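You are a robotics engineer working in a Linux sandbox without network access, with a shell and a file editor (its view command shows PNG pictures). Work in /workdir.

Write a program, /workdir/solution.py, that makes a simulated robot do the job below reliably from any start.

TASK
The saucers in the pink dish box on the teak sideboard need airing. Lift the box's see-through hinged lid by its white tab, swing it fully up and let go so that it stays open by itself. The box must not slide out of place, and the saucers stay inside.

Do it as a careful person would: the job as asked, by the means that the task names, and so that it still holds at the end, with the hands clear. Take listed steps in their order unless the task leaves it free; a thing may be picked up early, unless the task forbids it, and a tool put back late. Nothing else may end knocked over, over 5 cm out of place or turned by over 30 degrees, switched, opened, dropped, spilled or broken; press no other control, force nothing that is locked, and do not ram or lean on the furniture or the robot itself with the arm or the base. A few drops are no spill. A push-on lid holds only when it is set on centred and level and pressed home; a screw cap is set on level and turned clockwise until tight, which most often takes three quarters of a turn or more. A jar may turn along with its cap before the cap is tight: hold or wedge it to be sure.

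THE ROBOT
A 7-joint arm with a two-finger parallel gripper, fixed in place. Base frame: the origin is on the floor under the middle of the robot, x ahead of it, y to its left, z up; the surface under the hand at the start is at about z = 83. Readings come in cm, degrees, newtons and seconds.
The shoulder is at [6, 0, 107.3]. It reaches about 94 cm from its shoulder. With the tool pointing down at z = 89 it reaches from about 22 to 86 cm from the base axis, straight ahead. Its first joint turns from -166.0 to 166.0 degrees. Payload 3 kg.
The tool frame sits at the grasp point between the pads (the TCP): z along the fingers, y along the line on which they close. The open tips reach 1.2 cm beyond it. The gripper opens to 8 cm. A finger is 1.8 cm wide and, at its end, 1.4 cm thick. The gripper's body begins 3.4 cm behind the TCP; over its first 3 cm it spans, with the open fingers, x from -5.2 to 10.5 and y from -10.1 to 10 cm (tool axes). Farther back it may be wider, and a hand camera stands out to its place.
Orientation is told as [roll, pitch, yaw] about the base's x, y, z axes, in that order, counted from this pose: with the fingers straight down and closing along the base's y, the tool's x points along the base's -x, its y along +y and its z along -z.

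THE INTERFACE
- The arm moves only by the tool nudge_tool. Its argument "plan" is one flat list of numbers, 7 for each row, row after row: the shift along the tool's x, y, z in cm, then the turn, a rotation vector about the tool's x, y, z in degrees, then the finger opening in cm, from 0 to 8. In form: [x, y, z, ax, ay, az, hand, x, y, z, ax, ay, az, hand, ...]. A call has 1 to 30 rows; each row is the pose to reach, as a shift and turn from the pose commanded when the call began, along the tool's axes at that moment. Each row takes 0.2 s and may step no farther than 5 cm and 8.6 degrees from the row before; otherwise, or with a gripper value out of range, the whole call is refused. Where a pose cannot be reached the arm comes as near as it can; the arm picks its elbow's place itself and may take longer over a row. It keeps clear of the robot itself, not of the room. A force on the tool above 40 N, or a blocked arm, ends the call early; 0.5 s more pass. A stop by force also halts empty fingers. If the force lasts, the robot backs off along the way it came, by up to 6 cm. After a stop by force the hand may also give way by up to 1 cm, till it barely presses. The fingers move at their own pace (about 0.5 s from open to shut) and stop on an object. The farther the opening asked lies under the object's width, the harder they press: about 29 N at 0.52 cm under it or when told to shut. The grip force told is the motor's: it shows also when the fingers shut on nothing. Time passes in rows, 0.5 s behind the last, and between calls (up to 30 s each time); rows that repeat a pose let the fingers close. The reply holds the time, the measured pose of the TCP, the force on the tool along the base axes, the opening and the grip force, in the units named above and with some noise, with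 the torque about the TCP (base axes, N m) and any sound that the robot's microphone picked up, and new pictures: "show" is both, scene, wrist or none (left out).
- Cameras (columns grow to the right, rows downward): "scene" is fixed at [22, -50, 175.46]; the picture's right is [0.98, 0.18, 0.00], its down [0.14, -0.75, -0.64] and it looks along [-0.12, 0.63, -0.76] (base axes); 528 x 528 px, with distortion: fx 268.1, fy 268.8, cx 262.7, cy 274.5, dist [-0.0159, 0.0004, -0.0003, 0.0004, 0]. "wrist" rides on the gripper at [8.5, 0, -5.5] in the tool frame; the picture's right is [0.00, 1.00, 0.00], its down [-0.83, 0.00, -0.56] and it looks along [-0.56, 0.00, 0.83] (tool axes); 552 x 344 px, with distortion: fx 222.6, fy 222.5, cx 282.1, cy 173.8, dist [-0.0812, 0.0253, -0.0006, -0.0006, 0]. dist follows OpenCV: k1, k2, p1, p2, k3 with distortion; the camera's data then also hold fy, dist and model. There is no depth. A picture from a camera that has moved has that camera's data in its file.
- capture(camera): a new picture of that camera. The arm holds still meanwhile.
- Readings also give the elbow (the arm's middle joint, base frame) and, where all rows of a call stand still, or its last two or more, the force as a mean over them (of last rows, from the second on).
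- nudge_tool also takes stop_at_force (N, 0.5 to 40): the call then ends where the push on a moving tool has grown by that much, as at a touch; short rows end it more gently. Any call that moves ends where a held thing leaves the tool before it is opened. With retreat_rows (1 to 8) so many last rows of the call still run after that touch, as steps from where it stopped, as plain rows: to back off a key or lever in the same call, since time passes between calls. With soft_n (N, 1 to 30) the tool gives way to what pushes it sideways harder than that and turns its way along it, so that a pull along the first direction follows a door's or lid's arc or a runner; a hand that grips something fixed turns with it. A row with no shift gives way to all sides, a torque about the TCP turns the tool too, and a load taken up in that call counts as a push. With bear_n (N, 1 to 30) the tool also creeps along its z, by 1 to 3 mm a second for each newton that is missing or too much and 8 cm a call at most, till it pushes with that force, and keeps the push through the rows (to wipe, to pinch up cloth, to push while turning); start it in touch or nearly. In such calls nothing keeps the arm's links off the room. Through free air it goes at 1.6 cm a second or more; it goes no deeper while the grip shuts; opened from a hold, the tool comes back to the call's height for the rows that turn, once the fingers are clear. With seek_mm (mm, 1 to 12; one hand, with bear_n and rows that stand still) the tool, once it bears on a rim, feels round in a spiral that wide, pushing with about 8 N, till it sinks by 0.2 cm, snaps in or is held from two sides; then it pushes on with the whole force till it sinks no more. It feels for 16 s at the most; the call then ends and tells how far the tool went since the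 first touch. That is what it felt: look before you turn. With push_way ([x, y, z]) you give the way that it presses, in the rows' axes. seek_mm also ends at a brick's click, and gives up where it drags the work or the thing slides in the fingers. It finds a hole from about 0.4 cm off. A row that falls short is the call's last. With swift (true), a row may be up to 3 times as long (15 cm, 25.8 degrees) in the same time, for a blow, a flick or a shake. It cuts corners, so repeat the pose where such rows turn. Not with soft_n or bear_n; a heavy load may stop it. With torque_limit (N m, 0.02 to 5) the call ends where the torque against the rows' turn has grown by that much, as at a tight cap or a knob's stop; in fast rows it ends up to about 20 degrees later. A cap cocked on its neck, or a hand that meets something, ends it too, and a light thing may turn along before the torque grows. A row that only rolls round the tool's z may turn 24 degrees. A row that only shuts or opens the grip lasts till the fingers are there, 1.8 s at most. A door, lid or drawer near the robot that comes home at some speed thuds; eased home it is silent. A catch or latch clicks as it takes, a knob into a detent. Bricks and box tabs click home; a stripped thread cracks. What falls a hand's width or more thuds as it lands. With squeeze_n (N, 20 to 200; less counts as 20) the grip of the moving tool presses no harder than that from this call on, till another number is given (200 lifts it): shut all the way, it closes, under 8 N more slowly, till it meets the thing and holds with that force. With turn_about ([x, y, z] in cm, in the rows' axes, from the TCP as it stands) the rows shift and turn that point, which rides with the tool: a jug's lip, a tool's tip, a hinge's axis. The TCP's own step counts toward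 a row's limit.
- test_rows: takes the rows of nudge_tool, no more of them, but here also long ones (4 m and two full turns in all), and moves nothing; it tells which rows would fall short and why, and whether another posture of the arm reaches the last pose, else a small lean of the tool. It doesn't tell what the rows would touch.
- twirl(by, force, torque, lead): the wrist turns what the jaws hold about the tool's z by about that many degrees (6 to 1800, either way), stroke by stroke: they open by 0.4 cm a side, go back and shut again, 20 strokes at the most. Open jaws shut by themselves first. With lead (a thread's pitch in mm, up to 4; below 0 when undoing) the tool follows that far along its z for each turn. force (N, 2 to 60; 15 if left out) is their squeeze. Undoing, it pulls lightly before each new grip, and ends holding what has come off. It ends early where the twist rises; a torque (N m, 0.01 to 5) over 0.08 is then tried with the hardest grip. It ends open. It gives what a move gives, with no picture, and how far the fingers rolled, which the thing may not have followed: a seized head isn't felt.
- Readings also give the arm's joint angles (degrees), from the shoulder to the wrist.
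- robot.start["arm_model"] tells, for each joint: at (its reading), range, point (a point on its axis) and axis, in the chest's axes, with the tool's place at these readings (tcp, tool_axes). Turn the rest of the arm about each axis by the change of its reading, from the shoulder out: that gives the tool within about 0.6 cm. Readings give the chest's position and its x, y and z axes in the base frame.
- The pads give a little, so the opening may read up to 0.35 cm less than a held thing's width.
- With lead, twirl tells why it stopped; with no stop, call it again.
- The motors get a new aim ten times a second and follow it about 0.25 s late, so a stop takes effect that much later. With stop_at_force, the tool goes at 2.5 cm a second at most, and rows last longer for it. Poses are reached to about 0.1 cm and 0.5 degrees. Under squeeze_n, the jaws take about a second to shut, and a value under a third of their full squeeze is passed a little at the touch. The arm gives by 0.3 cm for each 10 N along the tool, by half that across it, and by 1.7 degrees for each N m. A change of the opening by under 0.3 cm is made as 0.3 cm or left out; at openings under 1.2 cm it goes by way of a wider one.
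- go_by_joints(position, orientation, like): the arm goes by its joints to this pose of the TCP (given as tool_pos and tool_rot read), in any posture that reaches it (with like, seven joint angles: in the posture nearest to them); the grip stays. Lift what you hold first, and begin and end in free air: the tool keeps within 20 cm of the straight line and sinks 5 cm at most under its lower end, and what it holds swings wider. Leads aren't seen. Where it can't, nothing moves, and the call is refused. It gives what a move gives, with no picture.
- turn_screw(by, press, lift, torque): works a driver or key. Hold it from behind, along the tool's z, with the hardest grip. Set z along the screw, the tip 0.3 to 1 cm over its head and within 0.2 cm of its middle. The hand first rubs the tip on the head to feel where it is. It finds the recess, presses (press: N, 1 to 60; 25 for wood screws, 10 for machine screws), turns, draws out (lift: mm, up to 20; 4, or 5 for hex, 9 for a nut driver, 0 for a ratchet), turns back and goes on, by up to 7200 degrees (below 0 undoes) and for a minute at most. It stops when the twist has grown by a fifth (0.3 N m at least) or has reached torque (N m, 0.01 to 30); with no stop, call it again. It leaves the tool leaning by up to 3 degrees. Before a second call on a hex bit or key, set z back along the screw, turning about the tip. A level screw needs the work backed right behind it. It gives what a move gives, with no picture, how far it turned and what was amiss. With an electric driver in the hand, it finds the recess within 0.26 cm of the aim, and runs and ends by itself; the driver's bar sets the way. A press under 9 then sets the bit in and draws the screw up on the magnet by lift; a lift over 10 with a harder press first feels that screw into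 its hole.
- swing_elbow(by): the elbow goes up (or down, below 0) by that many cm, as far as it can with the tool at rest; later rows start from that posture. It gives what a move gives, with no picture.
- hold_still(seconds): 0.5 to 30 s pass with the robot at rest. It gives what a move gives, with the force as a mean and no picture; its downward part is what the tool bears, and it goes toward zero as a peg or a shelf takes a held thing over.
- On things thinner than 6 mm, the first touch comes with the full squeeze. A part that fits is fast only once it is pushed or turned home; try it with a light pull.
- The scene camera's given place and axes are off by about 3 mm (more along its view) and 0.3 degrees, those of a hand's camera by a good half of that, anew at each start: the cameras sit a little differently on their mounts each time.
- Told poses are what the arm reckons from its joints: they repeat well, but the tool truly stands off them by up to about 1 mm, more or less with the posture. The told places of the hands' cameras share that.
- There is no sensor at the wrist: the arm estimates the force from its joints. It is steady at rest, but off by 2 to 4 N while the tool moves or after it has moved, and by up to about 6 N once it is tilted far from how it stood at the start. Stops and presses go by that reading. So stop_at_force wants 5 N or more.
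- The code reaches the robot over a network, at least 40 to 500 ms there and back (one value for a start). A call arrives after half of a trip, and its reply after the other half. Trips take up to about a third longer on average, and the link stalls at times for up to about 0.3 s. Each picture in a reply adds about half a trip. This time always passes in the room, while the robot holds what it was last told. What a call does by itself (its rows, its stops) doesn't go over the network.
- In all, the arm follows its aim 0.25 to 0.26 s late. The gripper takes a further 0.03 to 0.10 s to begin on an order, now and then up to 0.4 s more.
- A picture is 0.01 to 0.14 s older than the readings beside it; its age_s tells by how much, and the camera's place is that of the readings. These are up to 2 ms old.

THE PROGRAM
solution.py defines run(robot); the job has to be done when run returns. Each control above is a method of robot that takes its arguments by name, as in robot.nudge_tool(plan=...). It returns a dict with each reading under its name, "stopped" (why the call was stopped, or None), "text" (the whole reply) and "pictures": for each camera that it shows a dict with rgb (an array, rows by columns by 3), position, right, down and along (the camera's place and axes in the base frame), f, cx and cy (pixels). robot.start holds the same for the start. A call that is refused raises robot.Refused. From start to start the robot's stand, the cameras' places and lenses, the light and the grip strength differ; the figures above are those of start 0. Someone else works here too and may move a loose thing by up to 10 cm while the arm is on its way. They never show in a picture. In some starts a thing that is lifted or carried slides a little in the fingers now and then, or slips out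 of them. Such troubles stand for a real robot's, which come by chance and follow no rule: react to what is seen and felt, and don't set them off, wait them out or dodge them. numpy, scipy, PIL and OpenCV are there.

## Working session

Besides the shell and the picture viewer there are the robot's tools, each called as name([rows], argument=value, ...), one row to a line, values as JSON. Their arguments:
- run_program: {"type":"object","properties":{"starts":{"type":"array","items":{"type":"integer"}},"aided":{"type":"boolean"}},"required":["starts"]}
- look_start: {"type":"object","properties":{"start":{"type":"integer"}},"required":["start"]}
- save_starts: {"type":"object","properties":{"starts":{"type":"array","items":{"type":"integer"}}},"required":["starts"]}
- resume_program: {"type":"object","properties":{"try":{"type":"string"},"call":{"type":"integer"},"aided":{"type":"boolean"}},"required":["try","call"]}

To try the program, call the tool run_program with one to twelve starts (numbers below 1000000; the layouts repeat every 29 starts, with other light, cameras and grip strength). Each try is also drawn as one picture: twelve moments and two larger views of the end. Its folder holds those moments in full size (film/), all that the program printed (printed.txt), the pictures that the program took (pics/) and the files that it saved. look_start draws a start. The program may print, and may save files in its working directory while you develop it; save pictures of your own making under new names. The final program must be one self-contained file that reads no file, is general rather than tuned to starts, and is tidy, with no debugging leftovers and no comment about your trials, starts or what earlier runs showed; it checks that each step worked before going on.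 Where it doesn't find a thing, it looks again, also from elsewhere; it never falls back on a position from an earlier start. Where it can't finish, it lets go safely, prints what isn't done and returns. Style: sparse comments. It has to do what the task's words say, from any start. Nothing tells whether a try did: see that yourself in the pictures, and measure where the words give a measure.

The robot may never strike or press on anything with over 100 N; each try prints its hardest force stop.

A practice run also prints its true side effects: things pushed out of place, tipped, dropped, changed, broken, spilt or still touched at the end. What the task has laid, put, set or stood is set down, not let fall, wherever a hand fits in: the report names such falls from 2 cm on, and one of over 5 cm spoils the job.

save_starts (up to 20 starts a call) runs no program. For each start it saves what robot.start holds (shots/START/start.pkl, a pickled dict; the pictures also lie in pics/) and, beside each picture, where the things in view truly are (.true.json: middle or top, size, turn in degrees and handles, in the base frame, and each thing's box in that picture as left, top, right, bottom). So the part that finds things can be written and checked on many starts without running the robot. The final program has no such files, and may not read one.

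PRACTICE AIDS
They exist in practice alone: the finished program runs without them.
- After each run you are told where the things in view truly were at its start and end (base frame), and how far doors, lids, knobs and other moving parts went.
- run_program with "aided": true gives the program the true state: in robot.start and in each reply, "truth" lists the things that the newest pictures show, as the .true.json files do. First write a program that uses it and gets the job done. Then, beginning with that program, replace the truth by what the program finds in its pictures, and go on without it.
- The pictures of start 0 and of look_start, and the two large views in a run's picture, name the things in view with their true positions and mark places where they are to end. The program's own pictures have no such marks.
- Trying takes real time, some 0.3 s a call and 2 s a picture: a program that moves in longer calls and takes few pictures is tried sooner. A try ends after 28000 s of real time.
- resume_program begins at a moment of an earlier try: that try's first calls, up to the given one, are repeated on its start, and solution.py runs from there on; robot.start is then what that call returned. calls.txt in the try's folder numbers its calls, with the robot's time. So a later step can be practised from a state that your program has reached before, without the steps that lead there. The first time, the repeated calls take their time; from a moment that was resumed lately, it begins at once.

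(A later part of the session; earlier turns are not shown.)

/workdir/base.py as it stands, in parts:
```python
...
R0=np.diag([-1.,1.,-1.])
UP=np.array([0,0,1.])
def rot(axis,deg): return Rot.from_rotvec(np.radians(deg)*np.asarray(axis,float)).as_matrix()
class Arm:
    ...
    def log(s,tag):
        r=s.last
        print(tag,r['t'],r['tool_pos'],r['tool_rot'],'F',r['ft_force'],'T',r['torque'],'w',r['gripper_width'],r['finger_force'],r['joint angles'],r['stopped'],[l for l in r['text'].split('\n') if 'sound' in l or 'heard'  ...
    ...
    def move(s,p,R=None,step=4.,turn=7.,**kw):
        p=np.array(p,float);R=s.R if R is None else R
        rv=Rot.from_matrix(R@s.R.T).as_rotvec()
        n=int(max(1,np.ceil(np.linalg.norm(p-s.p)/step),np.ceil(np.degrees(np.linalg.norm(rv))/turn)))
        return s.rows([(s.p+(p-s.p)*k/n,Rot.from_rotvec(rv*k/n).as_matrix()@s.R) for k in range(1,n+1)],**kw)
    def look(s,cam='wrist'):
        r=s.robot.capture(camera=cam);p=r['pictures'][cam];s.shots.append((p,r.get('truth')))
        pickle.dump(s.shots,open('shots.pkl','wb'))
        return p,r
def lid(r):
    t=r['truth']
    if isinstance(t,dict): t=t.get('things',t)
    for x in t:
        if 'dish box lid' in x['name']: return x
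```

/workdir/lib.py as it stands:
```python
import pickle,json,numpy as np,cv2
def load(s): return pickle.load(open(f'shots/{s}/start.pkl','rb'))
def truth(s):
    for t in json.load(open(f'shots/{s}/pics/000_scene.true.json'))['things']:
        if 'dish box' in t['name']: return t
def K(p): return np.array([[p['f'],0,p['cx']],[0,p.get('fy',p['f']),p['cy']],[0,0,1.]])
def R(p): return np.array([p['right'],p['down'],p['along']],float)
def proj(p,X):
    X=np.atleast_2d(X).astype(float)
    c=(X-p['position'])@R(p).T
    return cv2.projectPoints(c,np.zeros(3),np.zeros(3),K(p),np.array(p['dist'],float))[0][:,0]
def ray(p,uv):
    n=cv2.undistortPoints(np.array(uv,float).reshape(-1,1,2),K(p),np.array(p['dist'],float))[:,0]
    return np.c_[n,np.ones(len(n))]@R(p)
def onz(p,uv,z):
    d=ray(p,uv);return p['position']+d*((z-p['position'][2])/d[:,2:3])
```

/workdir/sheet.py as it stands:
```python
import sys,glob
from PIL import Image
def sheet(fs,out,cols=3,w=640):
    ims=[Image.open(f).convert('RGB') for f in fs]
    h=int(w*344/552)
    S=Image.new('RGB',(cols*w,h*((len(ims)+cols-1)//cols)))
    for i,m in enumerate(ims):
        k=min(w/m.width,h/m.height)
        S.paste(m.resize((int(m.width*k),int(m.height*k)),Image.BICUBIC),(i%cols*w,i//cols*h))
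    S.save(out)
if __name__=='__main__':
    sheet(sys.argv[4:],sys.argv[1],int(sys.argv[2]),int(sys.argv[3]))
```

View /workdir/pics/a.png

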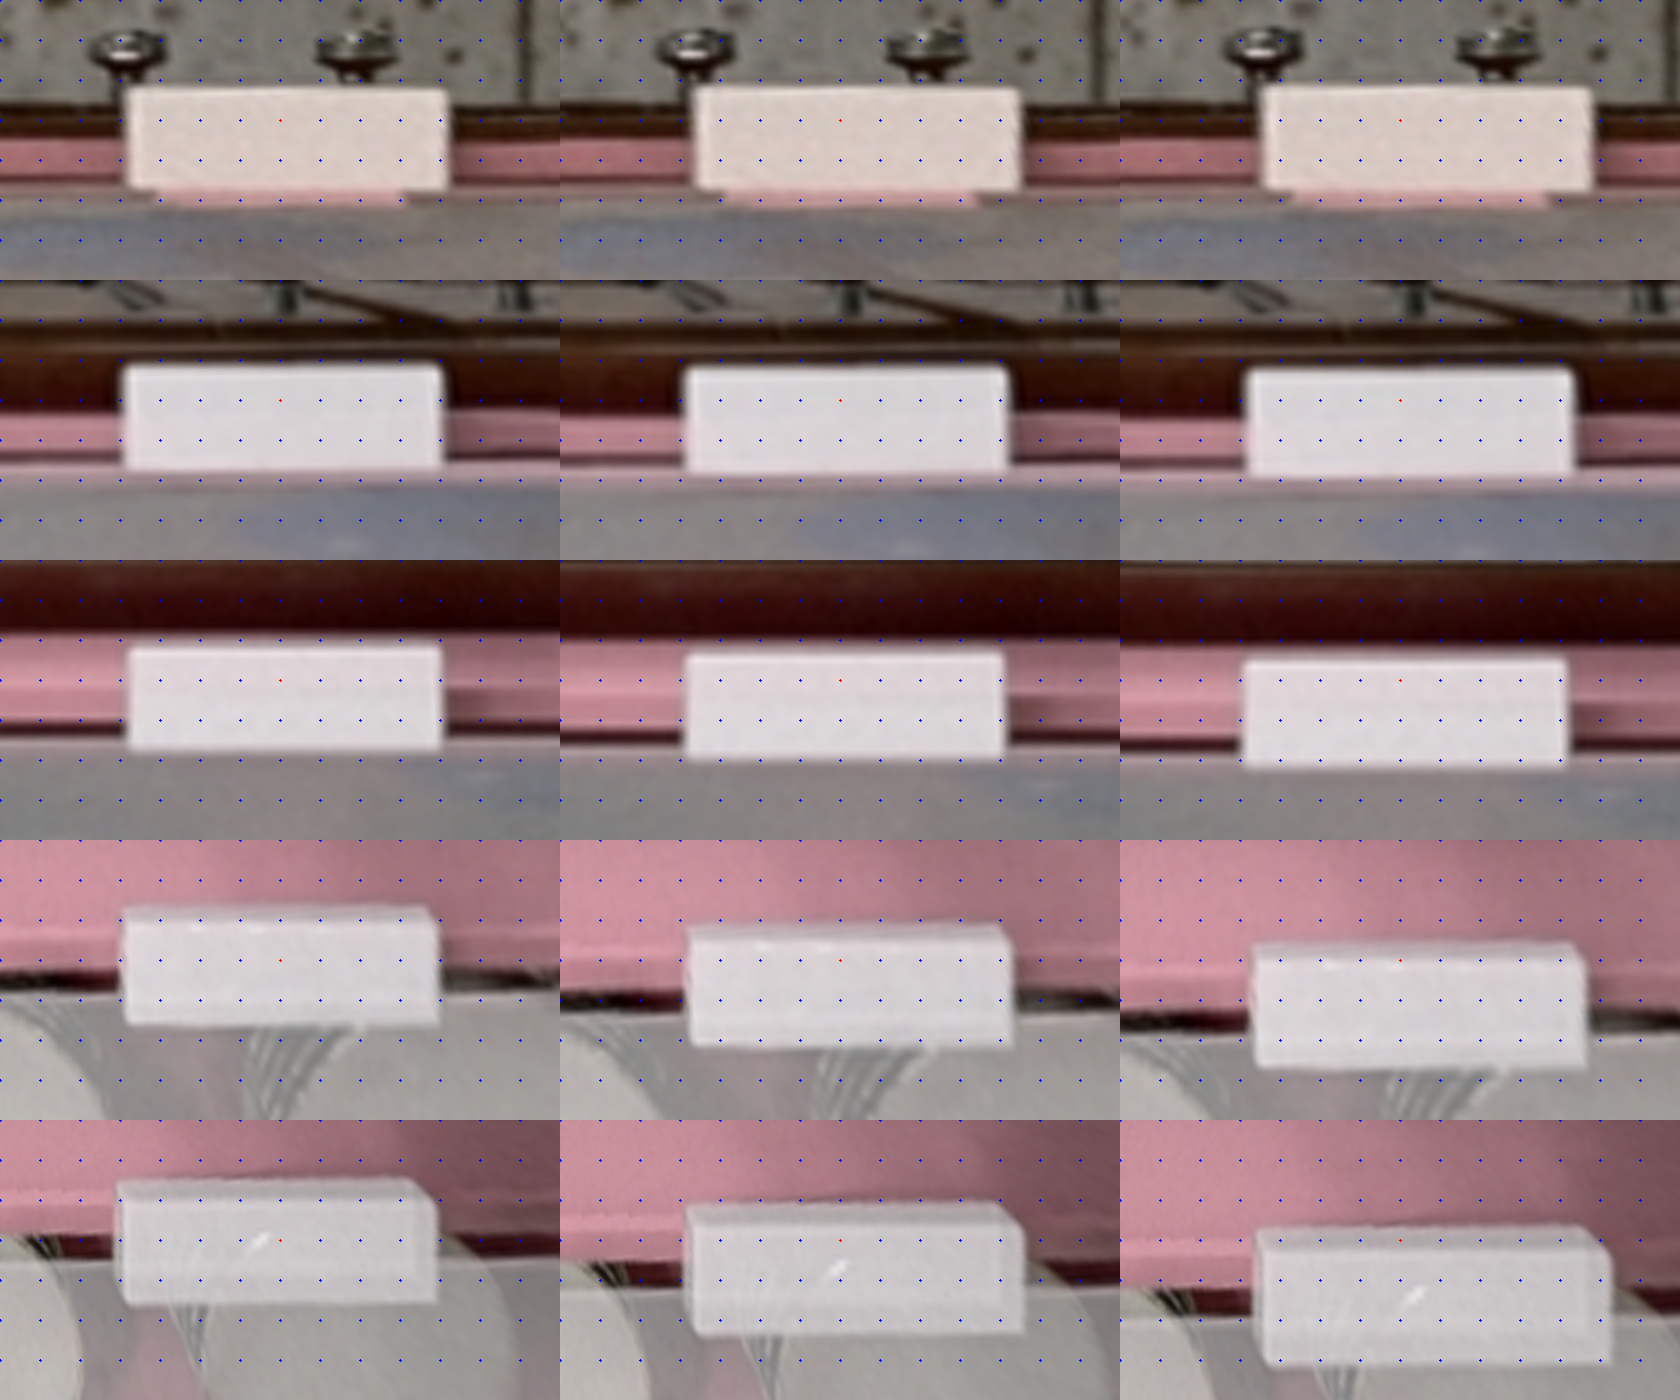

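```bash
cd /workdir; cat base.py - > solution.py <<'E'
def run(robot):
    a=Arm(robot);L=lid(robot.start)
    h=np.array(L['handles'][0]);pv=np.array(L['pivot'])
    a.move(h+[-2,0,34],R0)
    Rd=rot(UP,90)@R0
    Y=[0,1,0]
    Rg=rot(Y,-90)@Rd
    a.move(h+[-14,0,18],rot(Y,-45)@Rd)
    a.move(h+[-6,0,0],Rg,hand=2.5);a.log('pre')
    g=h+[-0.95,0,0]
    a.move(g,step=0.5,stop_at_force=6);a.log('in');a.look()
    a.move(g,hand=0);a.log('grip');a.look()
    for th in list(range(4,57,4))+[58,59,60,61,62,63]:
        ok=a.move(pv+rot(Y,th)@(g-pv),rot(Y,th)@Rg,step=0.5,stop_at_force=10);a.log(th)
        if th in(4,28,56,60,63) or not ok:
            print(lid(a.look('scene')[1])['now']);a.look()
        if not ok: break
    a.move(a.p,hand=3);a.log('open')
    a.move(a.p-8*a.R[:,2],step=1);a.log('back');a.look()
    robot.hold_still(seconds=5)
    print(lid(a.look('scene')[1])['now'])
E
```

```text
(no output)
```

run_program(starts=[0], aided=true)

```text
start 0: the program ran to its end; ended at 42 s after 28 calls; force stops 0; side effects: none; picture: runs/005_start0/film.png
truly, at the start (base frame, cm): pink dish box lid middle [41.7, 50.0, 105.4], turned to -0.0 degrees (shut 0.0, open 60.0); back blind slat middle [67.0, 16.6, 145.5], turned to 0.0 degrees (shut -2.0, open 70.0); back blind slat middle [67.0, 24.3, 145.5], turned to 0.0 degrees (shut -2.0, open 70.0); back blind slat middle [67.0, 9.0, 145.5], turned to 0.0 degrees (shut -2.0, open 70.0); back blind slat middle [67.0, 31.9, 145.5], turned to 0.0 degrees (shut -2.0, open 70.0); back blind slat middle [67.0, 1.3, 145.5], turned to 0.0 degrees (shut -2.0, open 70.0); back blind slat middle [67.0, 39.6, 145.5], turned to 0.0 degrees (shut -2.0, open 70.0); back blind slat middle [67.0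, -6.3, 145.5], turned to 0.0 degrees (shut -2.0, open 70.0); first back window middle [82.9, 17.4, 140.7], turned to 0.0 degrees (shut 0.0, open 60.0); back blind slat middle [67.0, 47.2, 145.5], turned to 0.0 degrees (shut -2.0, open 70.0); back blind slat middle [67.0, -14.0, 145.5], turned to 0.0 degrees (shut -2.0, open 70.0)
truly, at the end (base frame, cm): pink dish box lid middle [50.3, 50.1, 112.1], turned to 39.3 degrees (shut 0.0, open 60.0); pink dish box middle [41.3, 50.1, 89.2], turned -90.0 degrees; cake saucer middle [41.4, 40.9, 87.6], turned -95.0 degrees; cake saucer middle [41.3, 60.1, 87.6], turned -82.0 degrees; cake saucer middle [41.4, 40.9, 86.8], turned -95.0 degrees; cake saucer middle [41.3, 60.1, 86.8], turned -82.0 degrees; cake saucer middle [41.4, 40.9, 86.0], turned -95.0 degrees; cake saucer middle [41.3, 60.1, 86.0], turned -82.0 degrees; cake saucer middle [41.4, 40.9, 85.2], turned -95.0 degrees; cake saucer middle [41.3, 60.1, 85.2], turned -82.0 degrees; cake saucer middle [41.4, 40.9, 84.4], turned -95.0 degrees; cake saucer middle [41.3, 60.1, 84.4], turned -82.0 degrees
truly, parts that move: pink dish box lid turns from 0 (shut) to 60 (open) degrees: -0 at the start, -0 to 39.3 on the way, 39.3 at the end; back blind slat turns from -2 (shut) to 70 (open) degrees: 0 at the start, 0 to 0 on the way, 0 at the end; back blind slat turns from -2 (shut) to 70 (open) degrees: 0 at the start, 0 to 0 on the way, 0 at the end; back blind slat turns from -2 (shut) to 70 (open) degrees: 0 at the start, 0 to 0 on the way, 0 at the end; back blind slat turns from -2 (shut) to 70 (open) degrees: 0 at the start, 0 to 0 on the way, 0 at the end; back blind slat turns from -2 (shut) to 70 (open) degrees: 0 at the start, 0 to 0 on the way, 0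 at the end; back blind slat turns from -2 (shut) to 70 (open) degrees: 0 at the start, 0 to 0 on the way, 0 at the end; back blind slat turns from -2 (shut) to 70 (open) degrees: 0 at the start, 0 to 0 on the way, 0 at the end
 8.7 [20.96, 50.07, 96.41] [-90.0, 0.0, 90.2] F [-0.4, 1.1, 1.5] T [-0.03, 0.21, -0.18] w 2.51 0.1 [55.5, 30.6, 44.4, 127.6, -95.6, 110.8, 60.5] None []
in 11.6 [26.08, 49.98, 96.4] [-89.9, 0.1, 90.1] F [-1.0, 1.7, -0.4] T [-0.05, 0.13, -0.27] w 2.51 0.0 [51.5, 28.7, 41.6, 128.7, -99.9, 105.7, 59.4] None []
grip 13.0 [26.05, 49.99, 96.39] [-89.9, 0.0, 90.1] F [-1.0, 1.7, -0.2] T [-0.05, 0.13, -0.26] w 0.78 28.9 [51.5, 28.8, 41.6, 128.7, -99.9, 105.8, 59.5] None []
4 14.9 [26.19, 49.98, 98.43] [-85.8, 0.0, 90.2] F [1.0, 3.3, -1.5] T [-0.06, 0.16, -0.57] w 0.78 29.1 [48.3, 23.4, 44.0, 129.8, -96.8, 99.8, 56.4] None []
4.1
8 17.2 [26.44, 50.0, 100.5] [-81.8, 0.0, 90.2] F [2.7, 3.9, -3.5] T [0.13, 0.11, -0.68] w 0.78 28.6 [45.2, 18.0, 45.9, 130.5, -93.2, 93.4, 53.0] None []
12 18.9 [26.85, 50.0, 102.55] [-77.7, 0.1, 90.2] F [2.1, 0.3, -0.8] T [-0.02, 0.44, -0.41] w 0.78 29.5 [42.1, 12.7, 47.2, 130.7, -89.2, 86.7, 49.0] None []
16 20.6 [27.36, 50.01, 104.51] [-73.9, 0.1, 90.2] F [-0.4, 0.7, -0.1] T [0.0, 0.56, -0.37] w 0.78 29.3 [39.6, 7.7, 47.6, 130.5, -84.9, 80.4, 44.7] None []
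20 22.2 [28.06, 49.99, 106.49] [-69.8, 0.0, 90.2] F [-1.1, 1.9, -1.9] T [0.1, 0.3, -0.35] w 0.78 29.3 [37.5, 3.1, 47.1, 130.0, -80.0, 74.1, 39.6] None []
24 24.0 [28.87, 49.99, 108.36] [-65.8, 0.1, 90.2] F [-0.3, 2.7, -3.3] T [-0.08, 0.34, -0.29] w 0.78 29.3 [35.9, -0.7, 45.9, 129.2, -74.9, 68.6, 34.1] None []
28 25.7 [29.86, 50.0, 110.27] [-61.7, 0.1, 90.1] F [1.2, 0.8, -2.8] T [-0.18, 0.32, -0.3] w 0.78 29.4 [34.8, -3.7, 44.1, 128.0, -69.3, 64.1, 27.9] None []
28.2
32 28.0 [30.91, 50.01, 112.02] [-57.8, 0.1, 90.1] F [-0.7, 1.1, -1.4] T [-0.14, 0.19, -0.25] w 0.78 28.9 [34.1, -5.6, 42.1, 126.5, -63.9, 60.9, 21.7] None []
36 29.6 [32.11, 50.0, 113.71] [-53.8, 0.1, 90.1] F [-1.0, 2.1, -3.3] T [-0.08, 0.35, -0.27] w 0.78 28.4 [33.5, -6.8, 40.0, 124.6, -58.2, 58.7, 15.3] None []
40 31.4 [32.47, 50.1, 114.98] [-50.8, 0.0, 90.1] F [-3.6, 3.8, 3.4] T [-0.07, 0.37, -0.21] w 0.78 29.5 [33.5, -7.4, 38.8, 123.0, -53.5, 58.1, 10.6] stopped in row 5: the force on the tool changed by as much as was asked; the commanded pose now lies on the row's line, as far along as the tool got []
39.3
open 33.1 [32.77, 50.02, 114.71] [-50.8, 0.0, 90.1] F [0.1, 3.7, 1.0] T [-0.34, 0.24, -0.24] w 3.0 0.1 [33.3, -7.2, 38.7, 123.2, -53.9, 57.7, 10.8] None []
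back 35.4 [26.55, 49.97, 119.75] [-50.8, 0.0, 90.1] F [0.1, 1.8, 0.6] T [0.01, 0.42, -0.08] w 3.0 0.0 [37.1, -13.4, 40.9, 121.0, -45.9, 64.9, 6.8] None []
39.3
```

View /workdir/runs/005_start0/film.png

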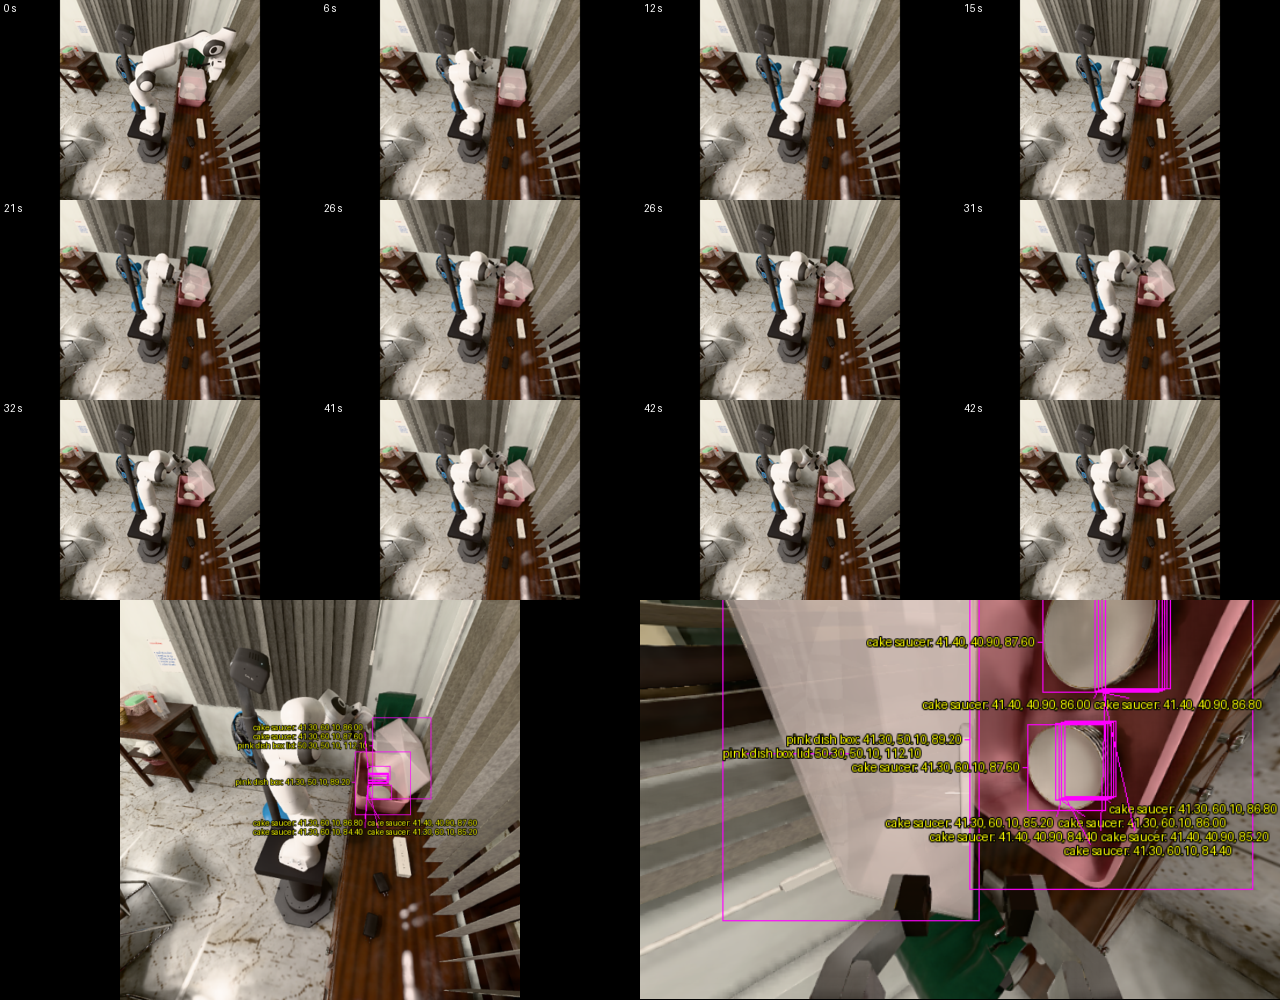

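```bash
cd /workdir; ls runs/005_start0/pics/*.png runs/005_start0/film; python3 -c "
import pickle
S=pickle.load(open('runs/005_start0/shots.pkl','rb'))
for p,t in S:
    print([(x['name'],x['centre'],x.get('pivot'),x.get('now'),x.get('handles')) for x in t if 'dish box' in x['name']])
"
```

```text
runs/005_start0/pics/000_scene.png
runs/005_start0/pics/000_wrist.png
runs/005_start0/pics/007_wrist.png
runs/005_start0/pics/009_wrist.png
runs/005_start0/pics/011_scene.png
runs/005_start0/pics/012_wrist.png
runs/005_start0/pics/021_scene.png
runs/005_start0/pics/022_wrist.png
runs/005_start0/pics/027_scene.png
runs/005_start0/pics/028_wrist.png
runs/005_start0/pics/031_wrist.png
runs/005_start0/pics/034_scene.png

runs/005_start0/film:
00_0s.png
01_6s.png
02_12s.png
03_15s.png
04_21s.png
05_26s.png
06_26s.png
07_31s.png
08_32s.png
09_41s.png
10_42s.png
11_42s.png
[('pink dish box lid', [41.7, 50.0, 105.4], [55.7, 50.0, 95.8], -0.0, [[27.0, 50.0, 96.4]]), ('pink dish box', [42.0, 50.0, 89.2], None, None, None)]
[('pink dish box lid', [41.7, 50.0, 105.4], [55.7, 50.0, 95.8], 0.1, [[27.0, 50.0, 96.4]]), ('pink dish box', [42.0, 50.0, 89.2], None, None, None)]
[('pink dish box lid', [42.4, 50.0, 106.3], [55.7, 50.0, 95.8], 4.1, [[27.1, 50.0, 98.4]]), ('pink dish box', [42.0, 50.0, 89.2], None, None, None)]
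[('pink dish box lid', [42.4, 50.0, 106.3], [55.7, 50.0, 95.8], 4.1, [[27.1, 50.0, 98.4]]), ('pink dish box', [42.0, 50.0, 89.2], None, None, None)]
[('pink dish box lid', [47.9, 50.0, 110.8], [55.7, 50.0, 95.8], 28.2, [[30.7, 50.0, 109.9]]), ('pink dish box', [42.0, 50.0, 89.2], None, None, None)]
[('pink dish box lid', [47.9, 50.0, 110.8], [55.7, 50.0, 95.8], 28.2, [[30.7, 50.0, 109.9]]), ('pink dish box', [42.0, 50.0, 89.2], None, None, None)]
[('pink dish box lid', [50.3, 50.1, 112.1], [55.0, 50.1, 95.8], 39.3, [[33.2, 50.1, 114.4]]), ('pink dish box', [41.3, 50.1, 89.2], None, None, None)]
[('pink dish box lid', [50.3, 50.1, 112.1], [55.0, 50.1, 95.8], 39.3, [[33.2, 50.1, 114.4]]), ('pink dish box', [41.3, 50.1, 89.2], None, None, None)]
[('pink dish box lid', [50.3, 50.1, 112.1], [55.0, 50.1, 95.8], 39.3, [[33.2, 50.1, 114.4]]), ('pink dish box', [41.3, 50.1, 89.2], None, None, None)]
[('pink dish box lid', [50.3, 50.1, 112.1], [55.0, 50.1, 95.8], 39.3, [[33.2, 50.1, 114.4]]), ('pink dish box', [41.3, 50.1, 89.2], None, None, None)]
```

```bash
cd /workdir; tail -8 runs/005_start0/calls.txt | cut -c1-200; cat base.py - > solution.py <<'E'
def run(robot):
    a=Arm(robot);a.hand=8
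    Y=[0,1,0];X=[1,0,0]
    Rd=rot(UP,90)@R0
    a.move([20,45,135],Rd)
    a.move([40,15,135],Rd)
    a.move([50,15,120],rot(X,30)@Rd);a.log('a');a.look()
    a.move([50,18,108],rot(UP,-10)@rot(X,50)@Rd);a.log('a');a.look()
    a.move([48,15,135],Rd)
    a.move([52,25,138],R0);a.log('a');a.look()
    a.move([52,50,138],rot(Y,15)@R0);a.log('a');a.look()
    a.move([48,68,136],rot(Y,10)@R0);a.log('a');a.look()
E
```

```text
21 31.4 s nudge_tool
22 31.6 s capture
23 31.9 s capture
24 33.1 s nudge_tool
25 35.4 s nudge_tool
26 35.6 s capture
27 41.4 s hold_still
28 41.6 s capture
```

resume_program(try="runs/005_start0", call=28, aided=true)

```text
start 0: the program ran to its end; ended at 60 s after 13 calls; force stops 0; side effects: none; picture: runs/006_start0/film.png
truly, at the start (base frame, cm): pink dish box lid middle [41.7, 50.0, 105.4], turned to -0.0 degrees (shut 0.0, open 60.0); back blind slat middle [67.0, 16.6, 145.5], turned to 0.0 degrees (shut -2.0, open 70.0); back blind slat middle [67.0, 24.3, 145.5], turned to 0.0 degrees (shut -2.0, open 70.0); back blind slat middle [67.0, 9.0, 145.5], turned to 0.0 degrees (shut -2.0, open 70.0); back blind slat middle [67.0, 31.9, 145.5], turned to 0.0 degrees (shut -2.0, open 70.0); back blind slat middle [67.0, 1.3, 145.5], turned to 0.0 degrees (shut -2.0, open 70.0); back blind slat middle [67.0, 39.6, 145.5], turned to 0.0 degrees (shut -2.0, open 70.0); back blind slat middle [67.0, -6.3, 145.5], turned to 0.0 degrees (shut -2.0, open 70.0); first back window middle [82.9, 17.4, 140.7], turned to 0.0 degrees (shut 0.0, open 60.0); back blind slat middle [67.0, 47.2, 145.5], turned to 0.0 degrees (shut -2.0, open 70.0); back blind slat middle [67.0, -14.0, 145.5], turned to 0.0 degrees (shut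 -2.0, open 70.0)
truly, at the end (base frame, cm): pink dish box lid middle [50.3, 50.1, 112.1], turned to 39.3 degrees (shut 0.0, open 60.0); back blind slat middle [67.0, 39.6, 145.5], turned to 0.1 degrees (shut -2.0, open 70.0); back blind slat middle [67.0, 31.9, 145.5], turned to 0.1 degrees (shut -2.0, open 70.0); back blind slat middle [67.0, 47.2, 145.5], turned to 0.1 degrees (shut -2.0, open 70.0); back blind slat middle [67.0, 24.3, 145.5], turned to 0.1 degrees (shut -2.0, open 70.0); back blind slat middle [67.0, 54.9, 145.5], turned to 0.1 degrees (shut -2.0, open 70.0); back blind slat middle [67.0, 16.6, 145.5], turned to 0.1 degrees (shut -2.0, open 70.0); back blind slat middle [67.0, 62.5, 145.5], turned to 0.1 degrees (shut -2.0, open 70.0); back blind slat middle [67.0, 9.0, 145.5], turned to 0.1 degrees (shut -2.0, open 70.0); first back window middle [82.9, 17.4, 140.7], turned to 0.0 degrees (shut 0.0, open 60.0); back blind slat middle [67.0, 70.2, 145.5], turned to 0.1 degrees (shut -2.0, open 70.0); back blind slat middle [67.0, 1.3, 145.5], turned to 0.1 degrees (shut -2.0, open 70.0); back blind wand middle [61.5, 76.0, 155.0], turned to 0.3 degrees (shut 0.0, open 136.0)
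truly, parts that move: pink dish box lid turns from 0 (shut) to 60 (open) degrees: -0 at the start, -0 to 39.3 on the way, 39.3 at the end; back blind slat turns from -2 (shut) to 70 (open) degrees: 0 at the start, 0 to 0.1 on the way, 0.1 at the end; back blind slat turns from -2 (shut) to 70 (open) degrees: 0 at the start, 0 to 0.1 on the way, 0.1 at the end; back blind slat turns from -2 (shut) to 70 (open) degrees: 0 at the start, 0 to 0.1 on the way, 0.1 at the end; back blind slat turns from -2 (shut) to 70 (open) degrees: 0 at the start, 0 to 0.1 on the way, 0.1 at the end; back blind slat turns from -2 (shut) to 70 (open) degrees: 0 at the start, 0 to 0.1 on the way, 0.1 at the end; back blind slat turns from -2 (shut) to 70 (open) degrees: 0 at the start, 0 to 0.1 on the way, 0.1 at the end; back blind slat turns from -2 (shut) to 70 (open) degrees: 0 at the start, 0 to 0.1 on the way, 0.1 at the end
a 48.6 [49.94, 15.03, 119.97] [0.1, -29.9, 89.8] F [-1.4, 1.7, -1.0] T [-0.09, -0.17, -0.17] w 7.99 0.0 [33.9, -23.3, -21.9, 126.8, 22.1, 69.3, -83.6] None []
a 50.4 [49.96, 17.99, 108.03] [0.1, -49.9, 79.7] F [-1.3, 4.7, 0.1] T [-0.24, -0.01, -0.38] w 7.99 0.1 [44.0, -21.6, -31.4, 145.8, 53.2, 44.3, -104.1] None []
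a 56.7 [51.97, 24.99, 138.02] [0.1, -0.1, -0.3] F [-0.7, 4.0, 2.3] T [-0.4, -0.13, -0.03] w 7.99 0.1 [29.3, 2.8, -0.9, 68.2, 0.1, 108.8, 28.7] None []
a 58.5 [51.94, 33.87, 137.93] [0.0, 5.2, -0.2] F [0.0, 3.0, -1.1] T [-0.24, 0.08, 0.12] w 7.99 0.1 [34.0, 31.0, 2.6, 23.4, 2.3, 129.7, 37.9] None []
a 59.8 [51.25, 36.14, 137.33] [0.1, 4.8, -0.2] F [0.1, 3.8, -1.0] T [-0.41, 0.13, 0.11] w 7.99 0.1 [36.1, 30.3, 2.9, 26.2, 2.0, 127.2, 40.0] None []
```

```bash
cd /workdir; ls runs/006_start0/pics/*.png; python3 sheet.py pics/a.png 2 900 $(ls runs/006_start0/pics/*wrist.png | tail -5 | head -4)
```

```text
runs/006_start0/pics/036_scene.png
runs/006_start0/pics/041_wrist.png
runs/006_start0/pics/043_wrist.png
runs/006_start0/pics/047_wrist.png
runs/006_start0/pics/050_wrist.png
runs/006_start0/pics/052_wrist.png
```

View /workdir/pics/a.png

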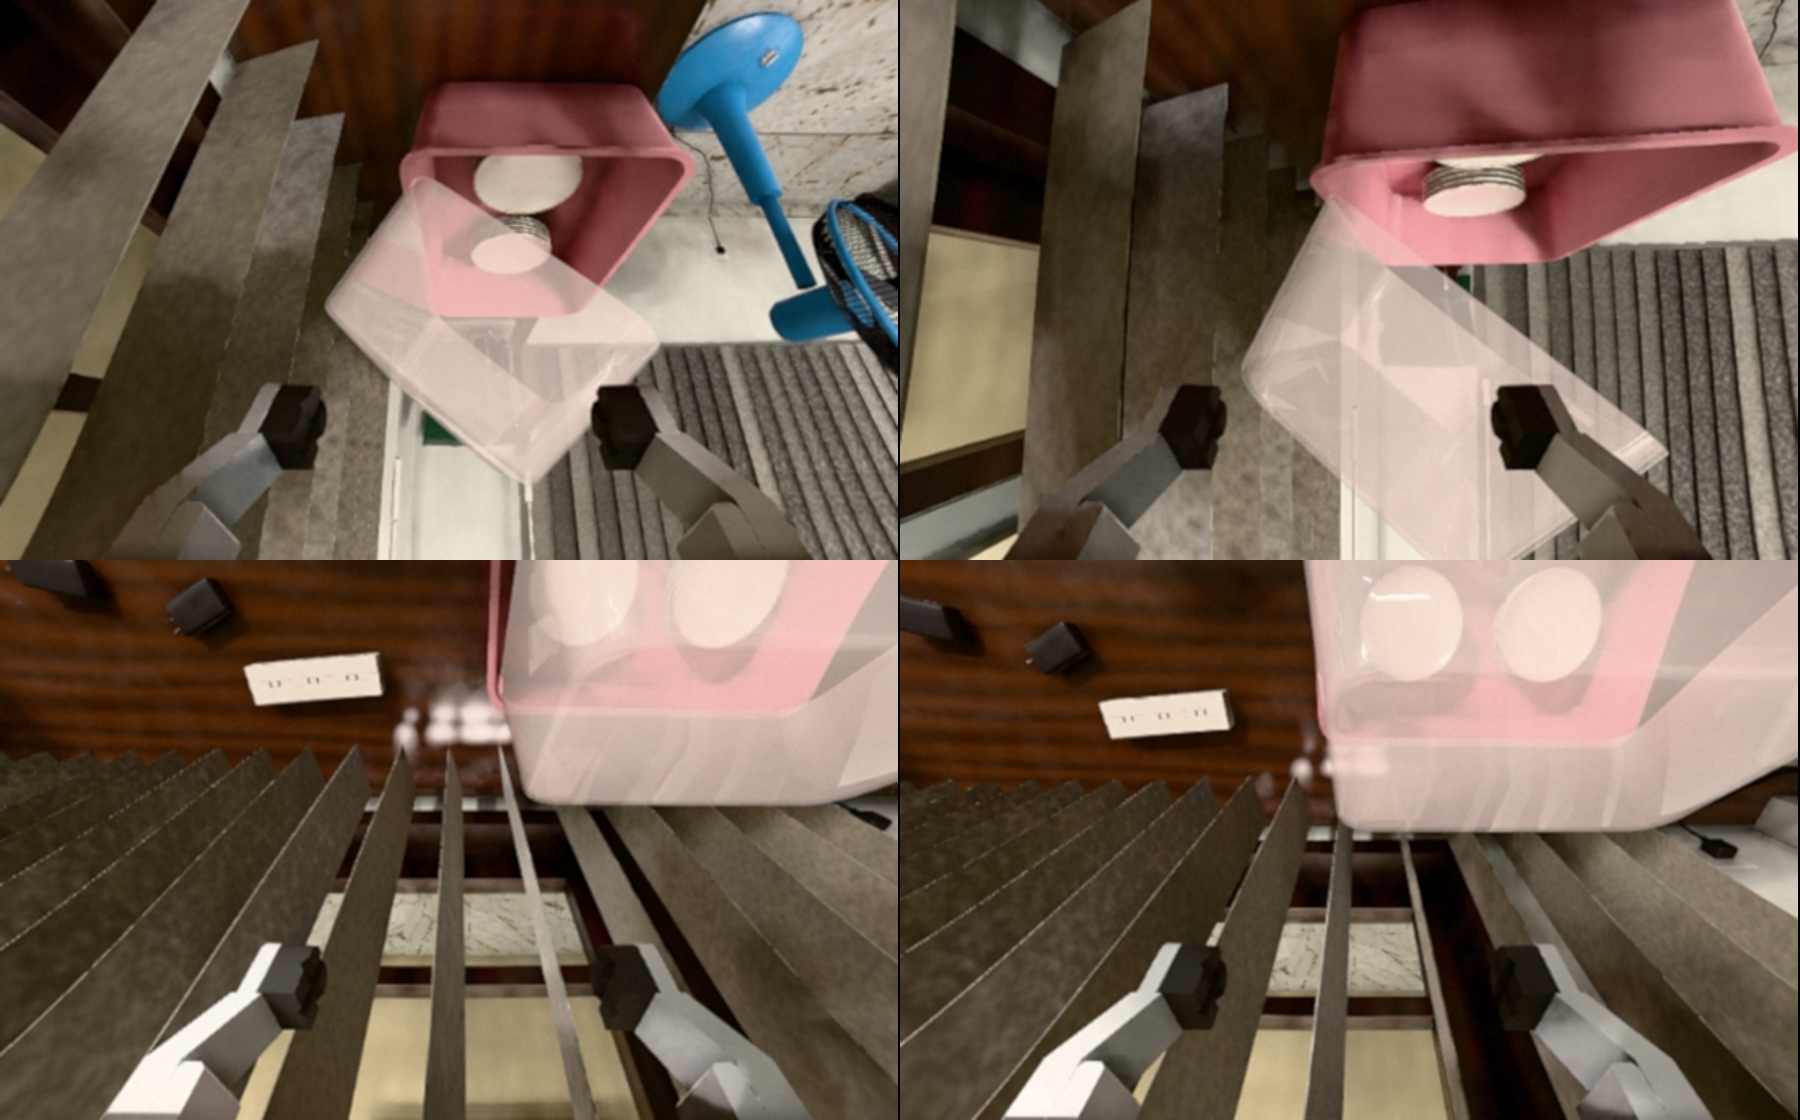

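```bash
cd /workdir; cat > m.py <<'E'
from lib import *
S=pickle.load(open('runs/006_start0/shots.pkl','rb'))
def rect(p,y,k=20):
    xs=np.arange(25,73,1/k);zs=np.arange(130,80,-1/k)
    X,Z=np.meshgrid(xs,zs)
    uv=proj(p,np.c_[X.ravel(),np.full(X.size,y),Z.ravel()]).reshape(*X.shape,2).astype(np.float32)
    a=cv2.remap(p['rgb'],uv,None,cv2.INTER_CUBIC)
    for i in range(50):
        for j in range(48): cv2.circle(a,(j*k,i*k),2 if i%5==0 and j%5==0 else 0,(0,0,255),-1)
    return a
im=np.hstack([rect(S[0][0],31.9),rect(S[1][0],31.9)])
cv2.imwrite('pics/a.png',im[...,::-1])
print(S[0][0]['position'],S[1][0]['position'])
E
python3 m.py
```

```text
[ 49.9    5.05 120.52] [ 48.25   8.66 105.07]
```

View /workdir/pics/a.png

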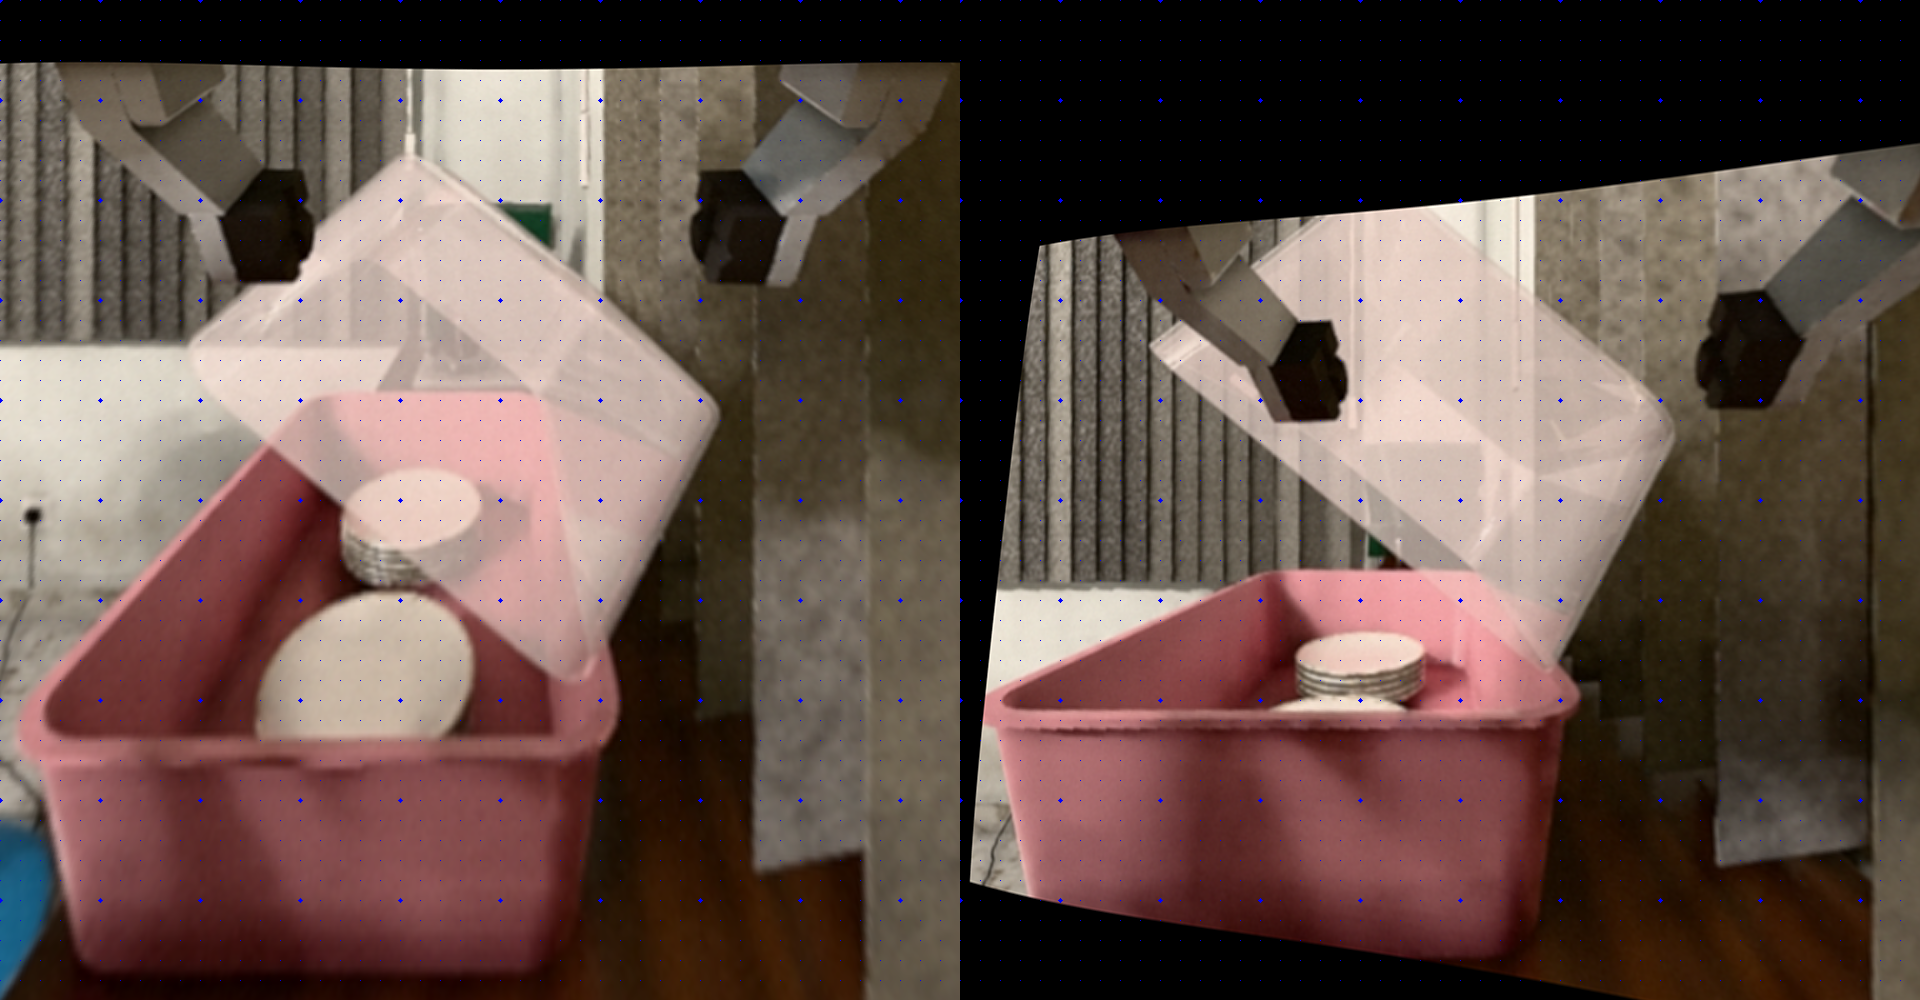

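```bash
cd /workdir; sed -n 17,22p runs/005_start0/calls.txt; cat base.py - > solution.py <<'E'
def run(robot):
    a=Arm(robot);a.hand=0
    Y=[0,1,0];X=np.array([1.,0,0])
    Rg=rot(Y,-90)@rot(UP,90)@R0
    pv=np.array([55.7,50,95.8]);g=np.array([26.05,50,96.4])
    for th in [38,41,44,47,50,52,54,56,58,60,61,62]:
        t=np.radians(min(th,60));d=max(0,-2.26*np.cos(t)+14.7*np.sin(t)-6.85-0.5)
        ok=a.move(pv-d*X+rot(Y,th)@(g-pv),rot(Y,th)@Rg,step=0.3,stop_at_force=30);a.log(th)
        r=a.look('scene')[1];L=lid(r);print('   ',round(d,2),L['now'],L['pivot'],[x['now'] for x in r['truth'] if 'slat' in x['name']][:1])
        if not ok: break
    a.move(a.p,hand=3);a.log('open')
    a.move(a.p-8*a.R[:,2],step=1);a.log('back');a.look()
    robot.hold_still(seconds=5)
    print(lid(a.look('scene')[1]))
E
```

```text
17 25.9 s capture
18 26.2 s capture
19 28.0 s nudge_tool
20 29.6 s nudge_tool
21 31.4 s nudge_tool
22 31.6 s capture
```

resume_program(try="runs/005_start0", call=20, aided=true)

```text
start 0: the program ran to its end; ended at 60 s after 29 calls; force stops 0; side effects: none; picture: runs/007_start0/film.png
truly, at the start (base frame, cm): pink dish box lid middle [41.7, 50.0, 105.4], turned to -0.0 degrees (shut 0.0, open 60.0); back blind slat middle [67.0, 16.6, 145.5], turned to 0.0 degrees (shut -2.0, open 70.0); back blind slat middle [67.0, 24.3, 145.5], turned to 0.0 degrees (shut -2.0, open 70.0); back blind slat middle [67.0, 9.0, 145.5], turned to 0.0 degrees (shut -2.0, open 70.0); back blind slat middle [67.0, 31.9, 145.5], turned to 0.0 degrees (shut -2.0, open 70.0); back blind slat middle [67.0, 1.3, 145.5], turned to 0.0 degrees (shut -2.0, open 70.0); back blind slat middle [67.0, 39.6, 145.5], turned to 0.0 degrees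 (shut -2.0, open 70.0); back blind slat middle [67.0, -6.3, 145.5], turned to 0.0 degrees (shut -2.0, open 70.0); first back window middle [82.9, 17.4, 140.7], turned to 0.0 degrees (shut 0.0, open 60.0); back blind slat middle [67.0, 47.2, 145.5], turned to 0.0 degrees (shut -2.0, open 70.0); back blind slat middle [67.0, -14.0, 145.5], turned to 0.0 degrees (shut -2.0, open 70.0)
truly, at the end (base frame, cm): pink dish box lid middle [52.0, 50.0, 112.7], turned to 59.2 degrees (shut 0.0, open 60.0); back blind slat middle [67.0, 47.2, 145.5], turned to 6.1 degrees (shut -2.0, open 70.0); back blind slat middle [67.0, 54.9, 145.5], turned to 6.1 degrees (shut -2.0, open 70.0); back blind slat middle [67.0, 39.6, 145.5], turned to 6.1 degrees (shut -2.0, open 70.0); back blind slat middle [67.0, 62.5, 145.5], turned to 6.1 degrees (shut -2.0, open 70.0); back blind slat middle [67.0, 31.9, 145.5], turned to 6.1 degrees (shut -2.0, open 70.0); back blind slat middle [67.0, 70.2, 145.5], turned to 6.1 degrees (shut -2.0, open 70.0); pink dish box middle [37.3, 50.0, 89.2], turned -90.0 degrees; cake saucer middle [37.3, 40.8, 87.6], turned -95.0 degrees; cake saucer middle [37.2, 60.1, 87.6], turned -82.0 degrees; cake saucer middle [37.2, 60.1, 86.8], turned -82.0 degrees; back blind slat middle [67.0, 24.3, 145.5], turned to 6.1 degrees (shut -2.0, open 70.0); cake saucer middle [37.2, 60.1, 86.0], turned -82.0 degrees
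truly, parts that move: pink dish box lid turns from 0 (shut) to 60 (open) degrees: -0 at the start, -0 to 60 on the way, 59.2 at the end; back blind slat turns from -2 (shut) to 70 (open) degrees: 0 at the start, 0 to 0 on the way, 0 at the end; back blind slat turns from -2 (shut) to 70 (open) degrees: 0 at the start, 0 to 6.1 on the way, 6.1 at the end; back blind slat turns from -2 (shut) to 70 (open) degrees: 0 at the start, 0 to 0 on the way, 0 at the end; back blind slat turns from -2 (shut) to 70 (open) degrees: 0 at the start, 0 to 6.1 on the way, 6.1 at the end; back blind slat turns from -2 (shut) to 70 (open) degrees: 0 at the start, 0 to 0 on the way, 0 at the end; back blind slat turns from -2 (shut) to 70 (open) degrees: 0 at the start, 0 to 6.1 on the way, 6.1 at the end; back blind slat turns from -2 (shut) to 70 (open) degrees: 0 at the start, 0 to 0 on the way, 0 at the end
] []
44 35.1 [33.3, 50.06, 116.84] [-46.0, 0.0, 90.1] F [-6.6, 3.7, -4.4] T [-0.33, -0.02, -0.47] w 0.78 28.8 [33.5, -8.0, 36.8, 120.2, -46.4, 58.1, 3.3] None []
    1.24 44.2 [54.1, 50.0, 95.8] [0.8]
47 36.8 [33.78, 50.04, 117.88] [-43.1, 0.0, 90.1] F [-4.5, 4.9, -4.8] T [-0.34, 0.07, -0.45] w 0.78 28.9 [33.5, -8.0, 35.7, 118.4, -42.3, 58.7, -0.8] None []
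    1.86 47.1 [53.5, 50.0, 95.8] [1.3]
50 38.6 [34.46, 50.0, 118.93] [-39.9, 0.0, 90.1] F [-2.0, 3.3, -3.6] T [-0.26, 0.49, -0.33] w 0.78 29.1 [33.5, -7.6, 34.6, 116.0, -38.1, 59.8, -5.1] None []
    2.46 50.3 [52.9, 50.0, 95.8] [2.1]
52 40.2 [34.86, 50.0, 119.5] [-38.1, 0.0, 90.1] F [-3.8, 1.1, -4.8] T [-0.39, 0.44, -0.26] w 0.78 28.8 [33.4, -7.2, 34.0, 114.6, -35.9, 60.6, -7.3] None []
    2.84 52.1 [52.6, 50.0, 95.8] [2.6]
54 41.7 [35.33, 50.0, 120.11] [-36.1, 0.0, 90.1] F [-3.4, 2.6, -4.9] T [-0.14, 0.15, -0.21] w 0.78 29.0 [33.3, -6.7, 33.4, 112.9, -33.6, 61.6, -9.7] None []
    3.21 54.2 [52.2, 50.0, 95.8] [3.1]
56 43.3 [35.89, 50.0, 120.74] [-33.9, 0.0, 90.1] F [-4.3, 2.3, -6.0] T [-0.23, 0.11, -0.23] w 0.78 29.2 [33.1, -6.0, 32.8, 111.0, -31.2, 62.8, -12.2] None []
    3.57 56.2 [51.9, 50.0, 95.8] [3.7]
58 44.9 [36.37, 49.96, 121.22] [-32.1, 0.0, 90.0] F [-6.0, 3.2, -5.4] T [-0.5, -0.14, -0.36] w 0.78 29.1 [32.9, -5.3, 32.3, 109.3, -29.2, 64.0, -14.2] None []
    3.92 58.0 [51.6, 50.0, 95.8] [4.2]
60 46.5 [36.95, 49.98, 121.73] [-30.1, 0.0, 90.0] F [-7.3, 2.9, -6.1] T [-0.55, -0.04, -0.1] w 0.78 28.7 [32.7, -4.5, 31.8, 107.4, -27.3, 65.3, -16.2] None []
    4.25 60.0 [51.3, 49.9, 95.8] [4.8]
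61 47.8 [37.13, 50.03, 121.85] [-29.2, 0.0, 90.1] F [-14.8, 0.9, -8.5] T [-0.24, -0.12, -0.16] w 0.78 28.8 [32.6, -4.0, 31.6, 106.5, -26.4, 65.9, -17.0] None []
    4.25 60.0 [51.2, 50.0, 95.8] [4.9]
62 49.2 [37.47, 50.04, 122.09] [-28.0, 0.0, 90.1] F [-16.1, 2.2, -8.1] T [-0.58, 0.01, -0.39] w 0.78 29.1 [32.5, -3.4, 31.4, 105.3, -25.3, 66.7, -18.2] None []
    4.25 60.0 [51.0, 50.0, 95.8] [6.0]
open 51.5 [37.44, 50.03, 122.03] [-28.3, -0.1, 90.1] F [-3.2, 3.3, 1.4] T [-0.39, -0.02, -0.2] w 3.0 0.1 [32.5, -3.5, 31.5, 105.6, -25.7, 66.5, -17.8] None []
back 54.0 [34.16, 49.99, 129.41] [-28.3, -0.1, 90.1] F [-0.8, 1.6, 0.6] T [-0.06, 0.22, -0.15] w 3.0 0.1 [33.9, -5.2, 33.0, 96.5, -23.6, 77.2, -19.8] None []
{'name': 'pink dish box lid', 'centre': [52.0, 50.0, 112.7], 'handles': [[36.8, 50.0, 120.8]], 'moves': 'turns', 'axis': [0.0, 1.0, 0.0], 'pivot': [51.0, 50.0, 95.8], 'now': 59.2, 'shut_open': [0.0, 60.0]}
```

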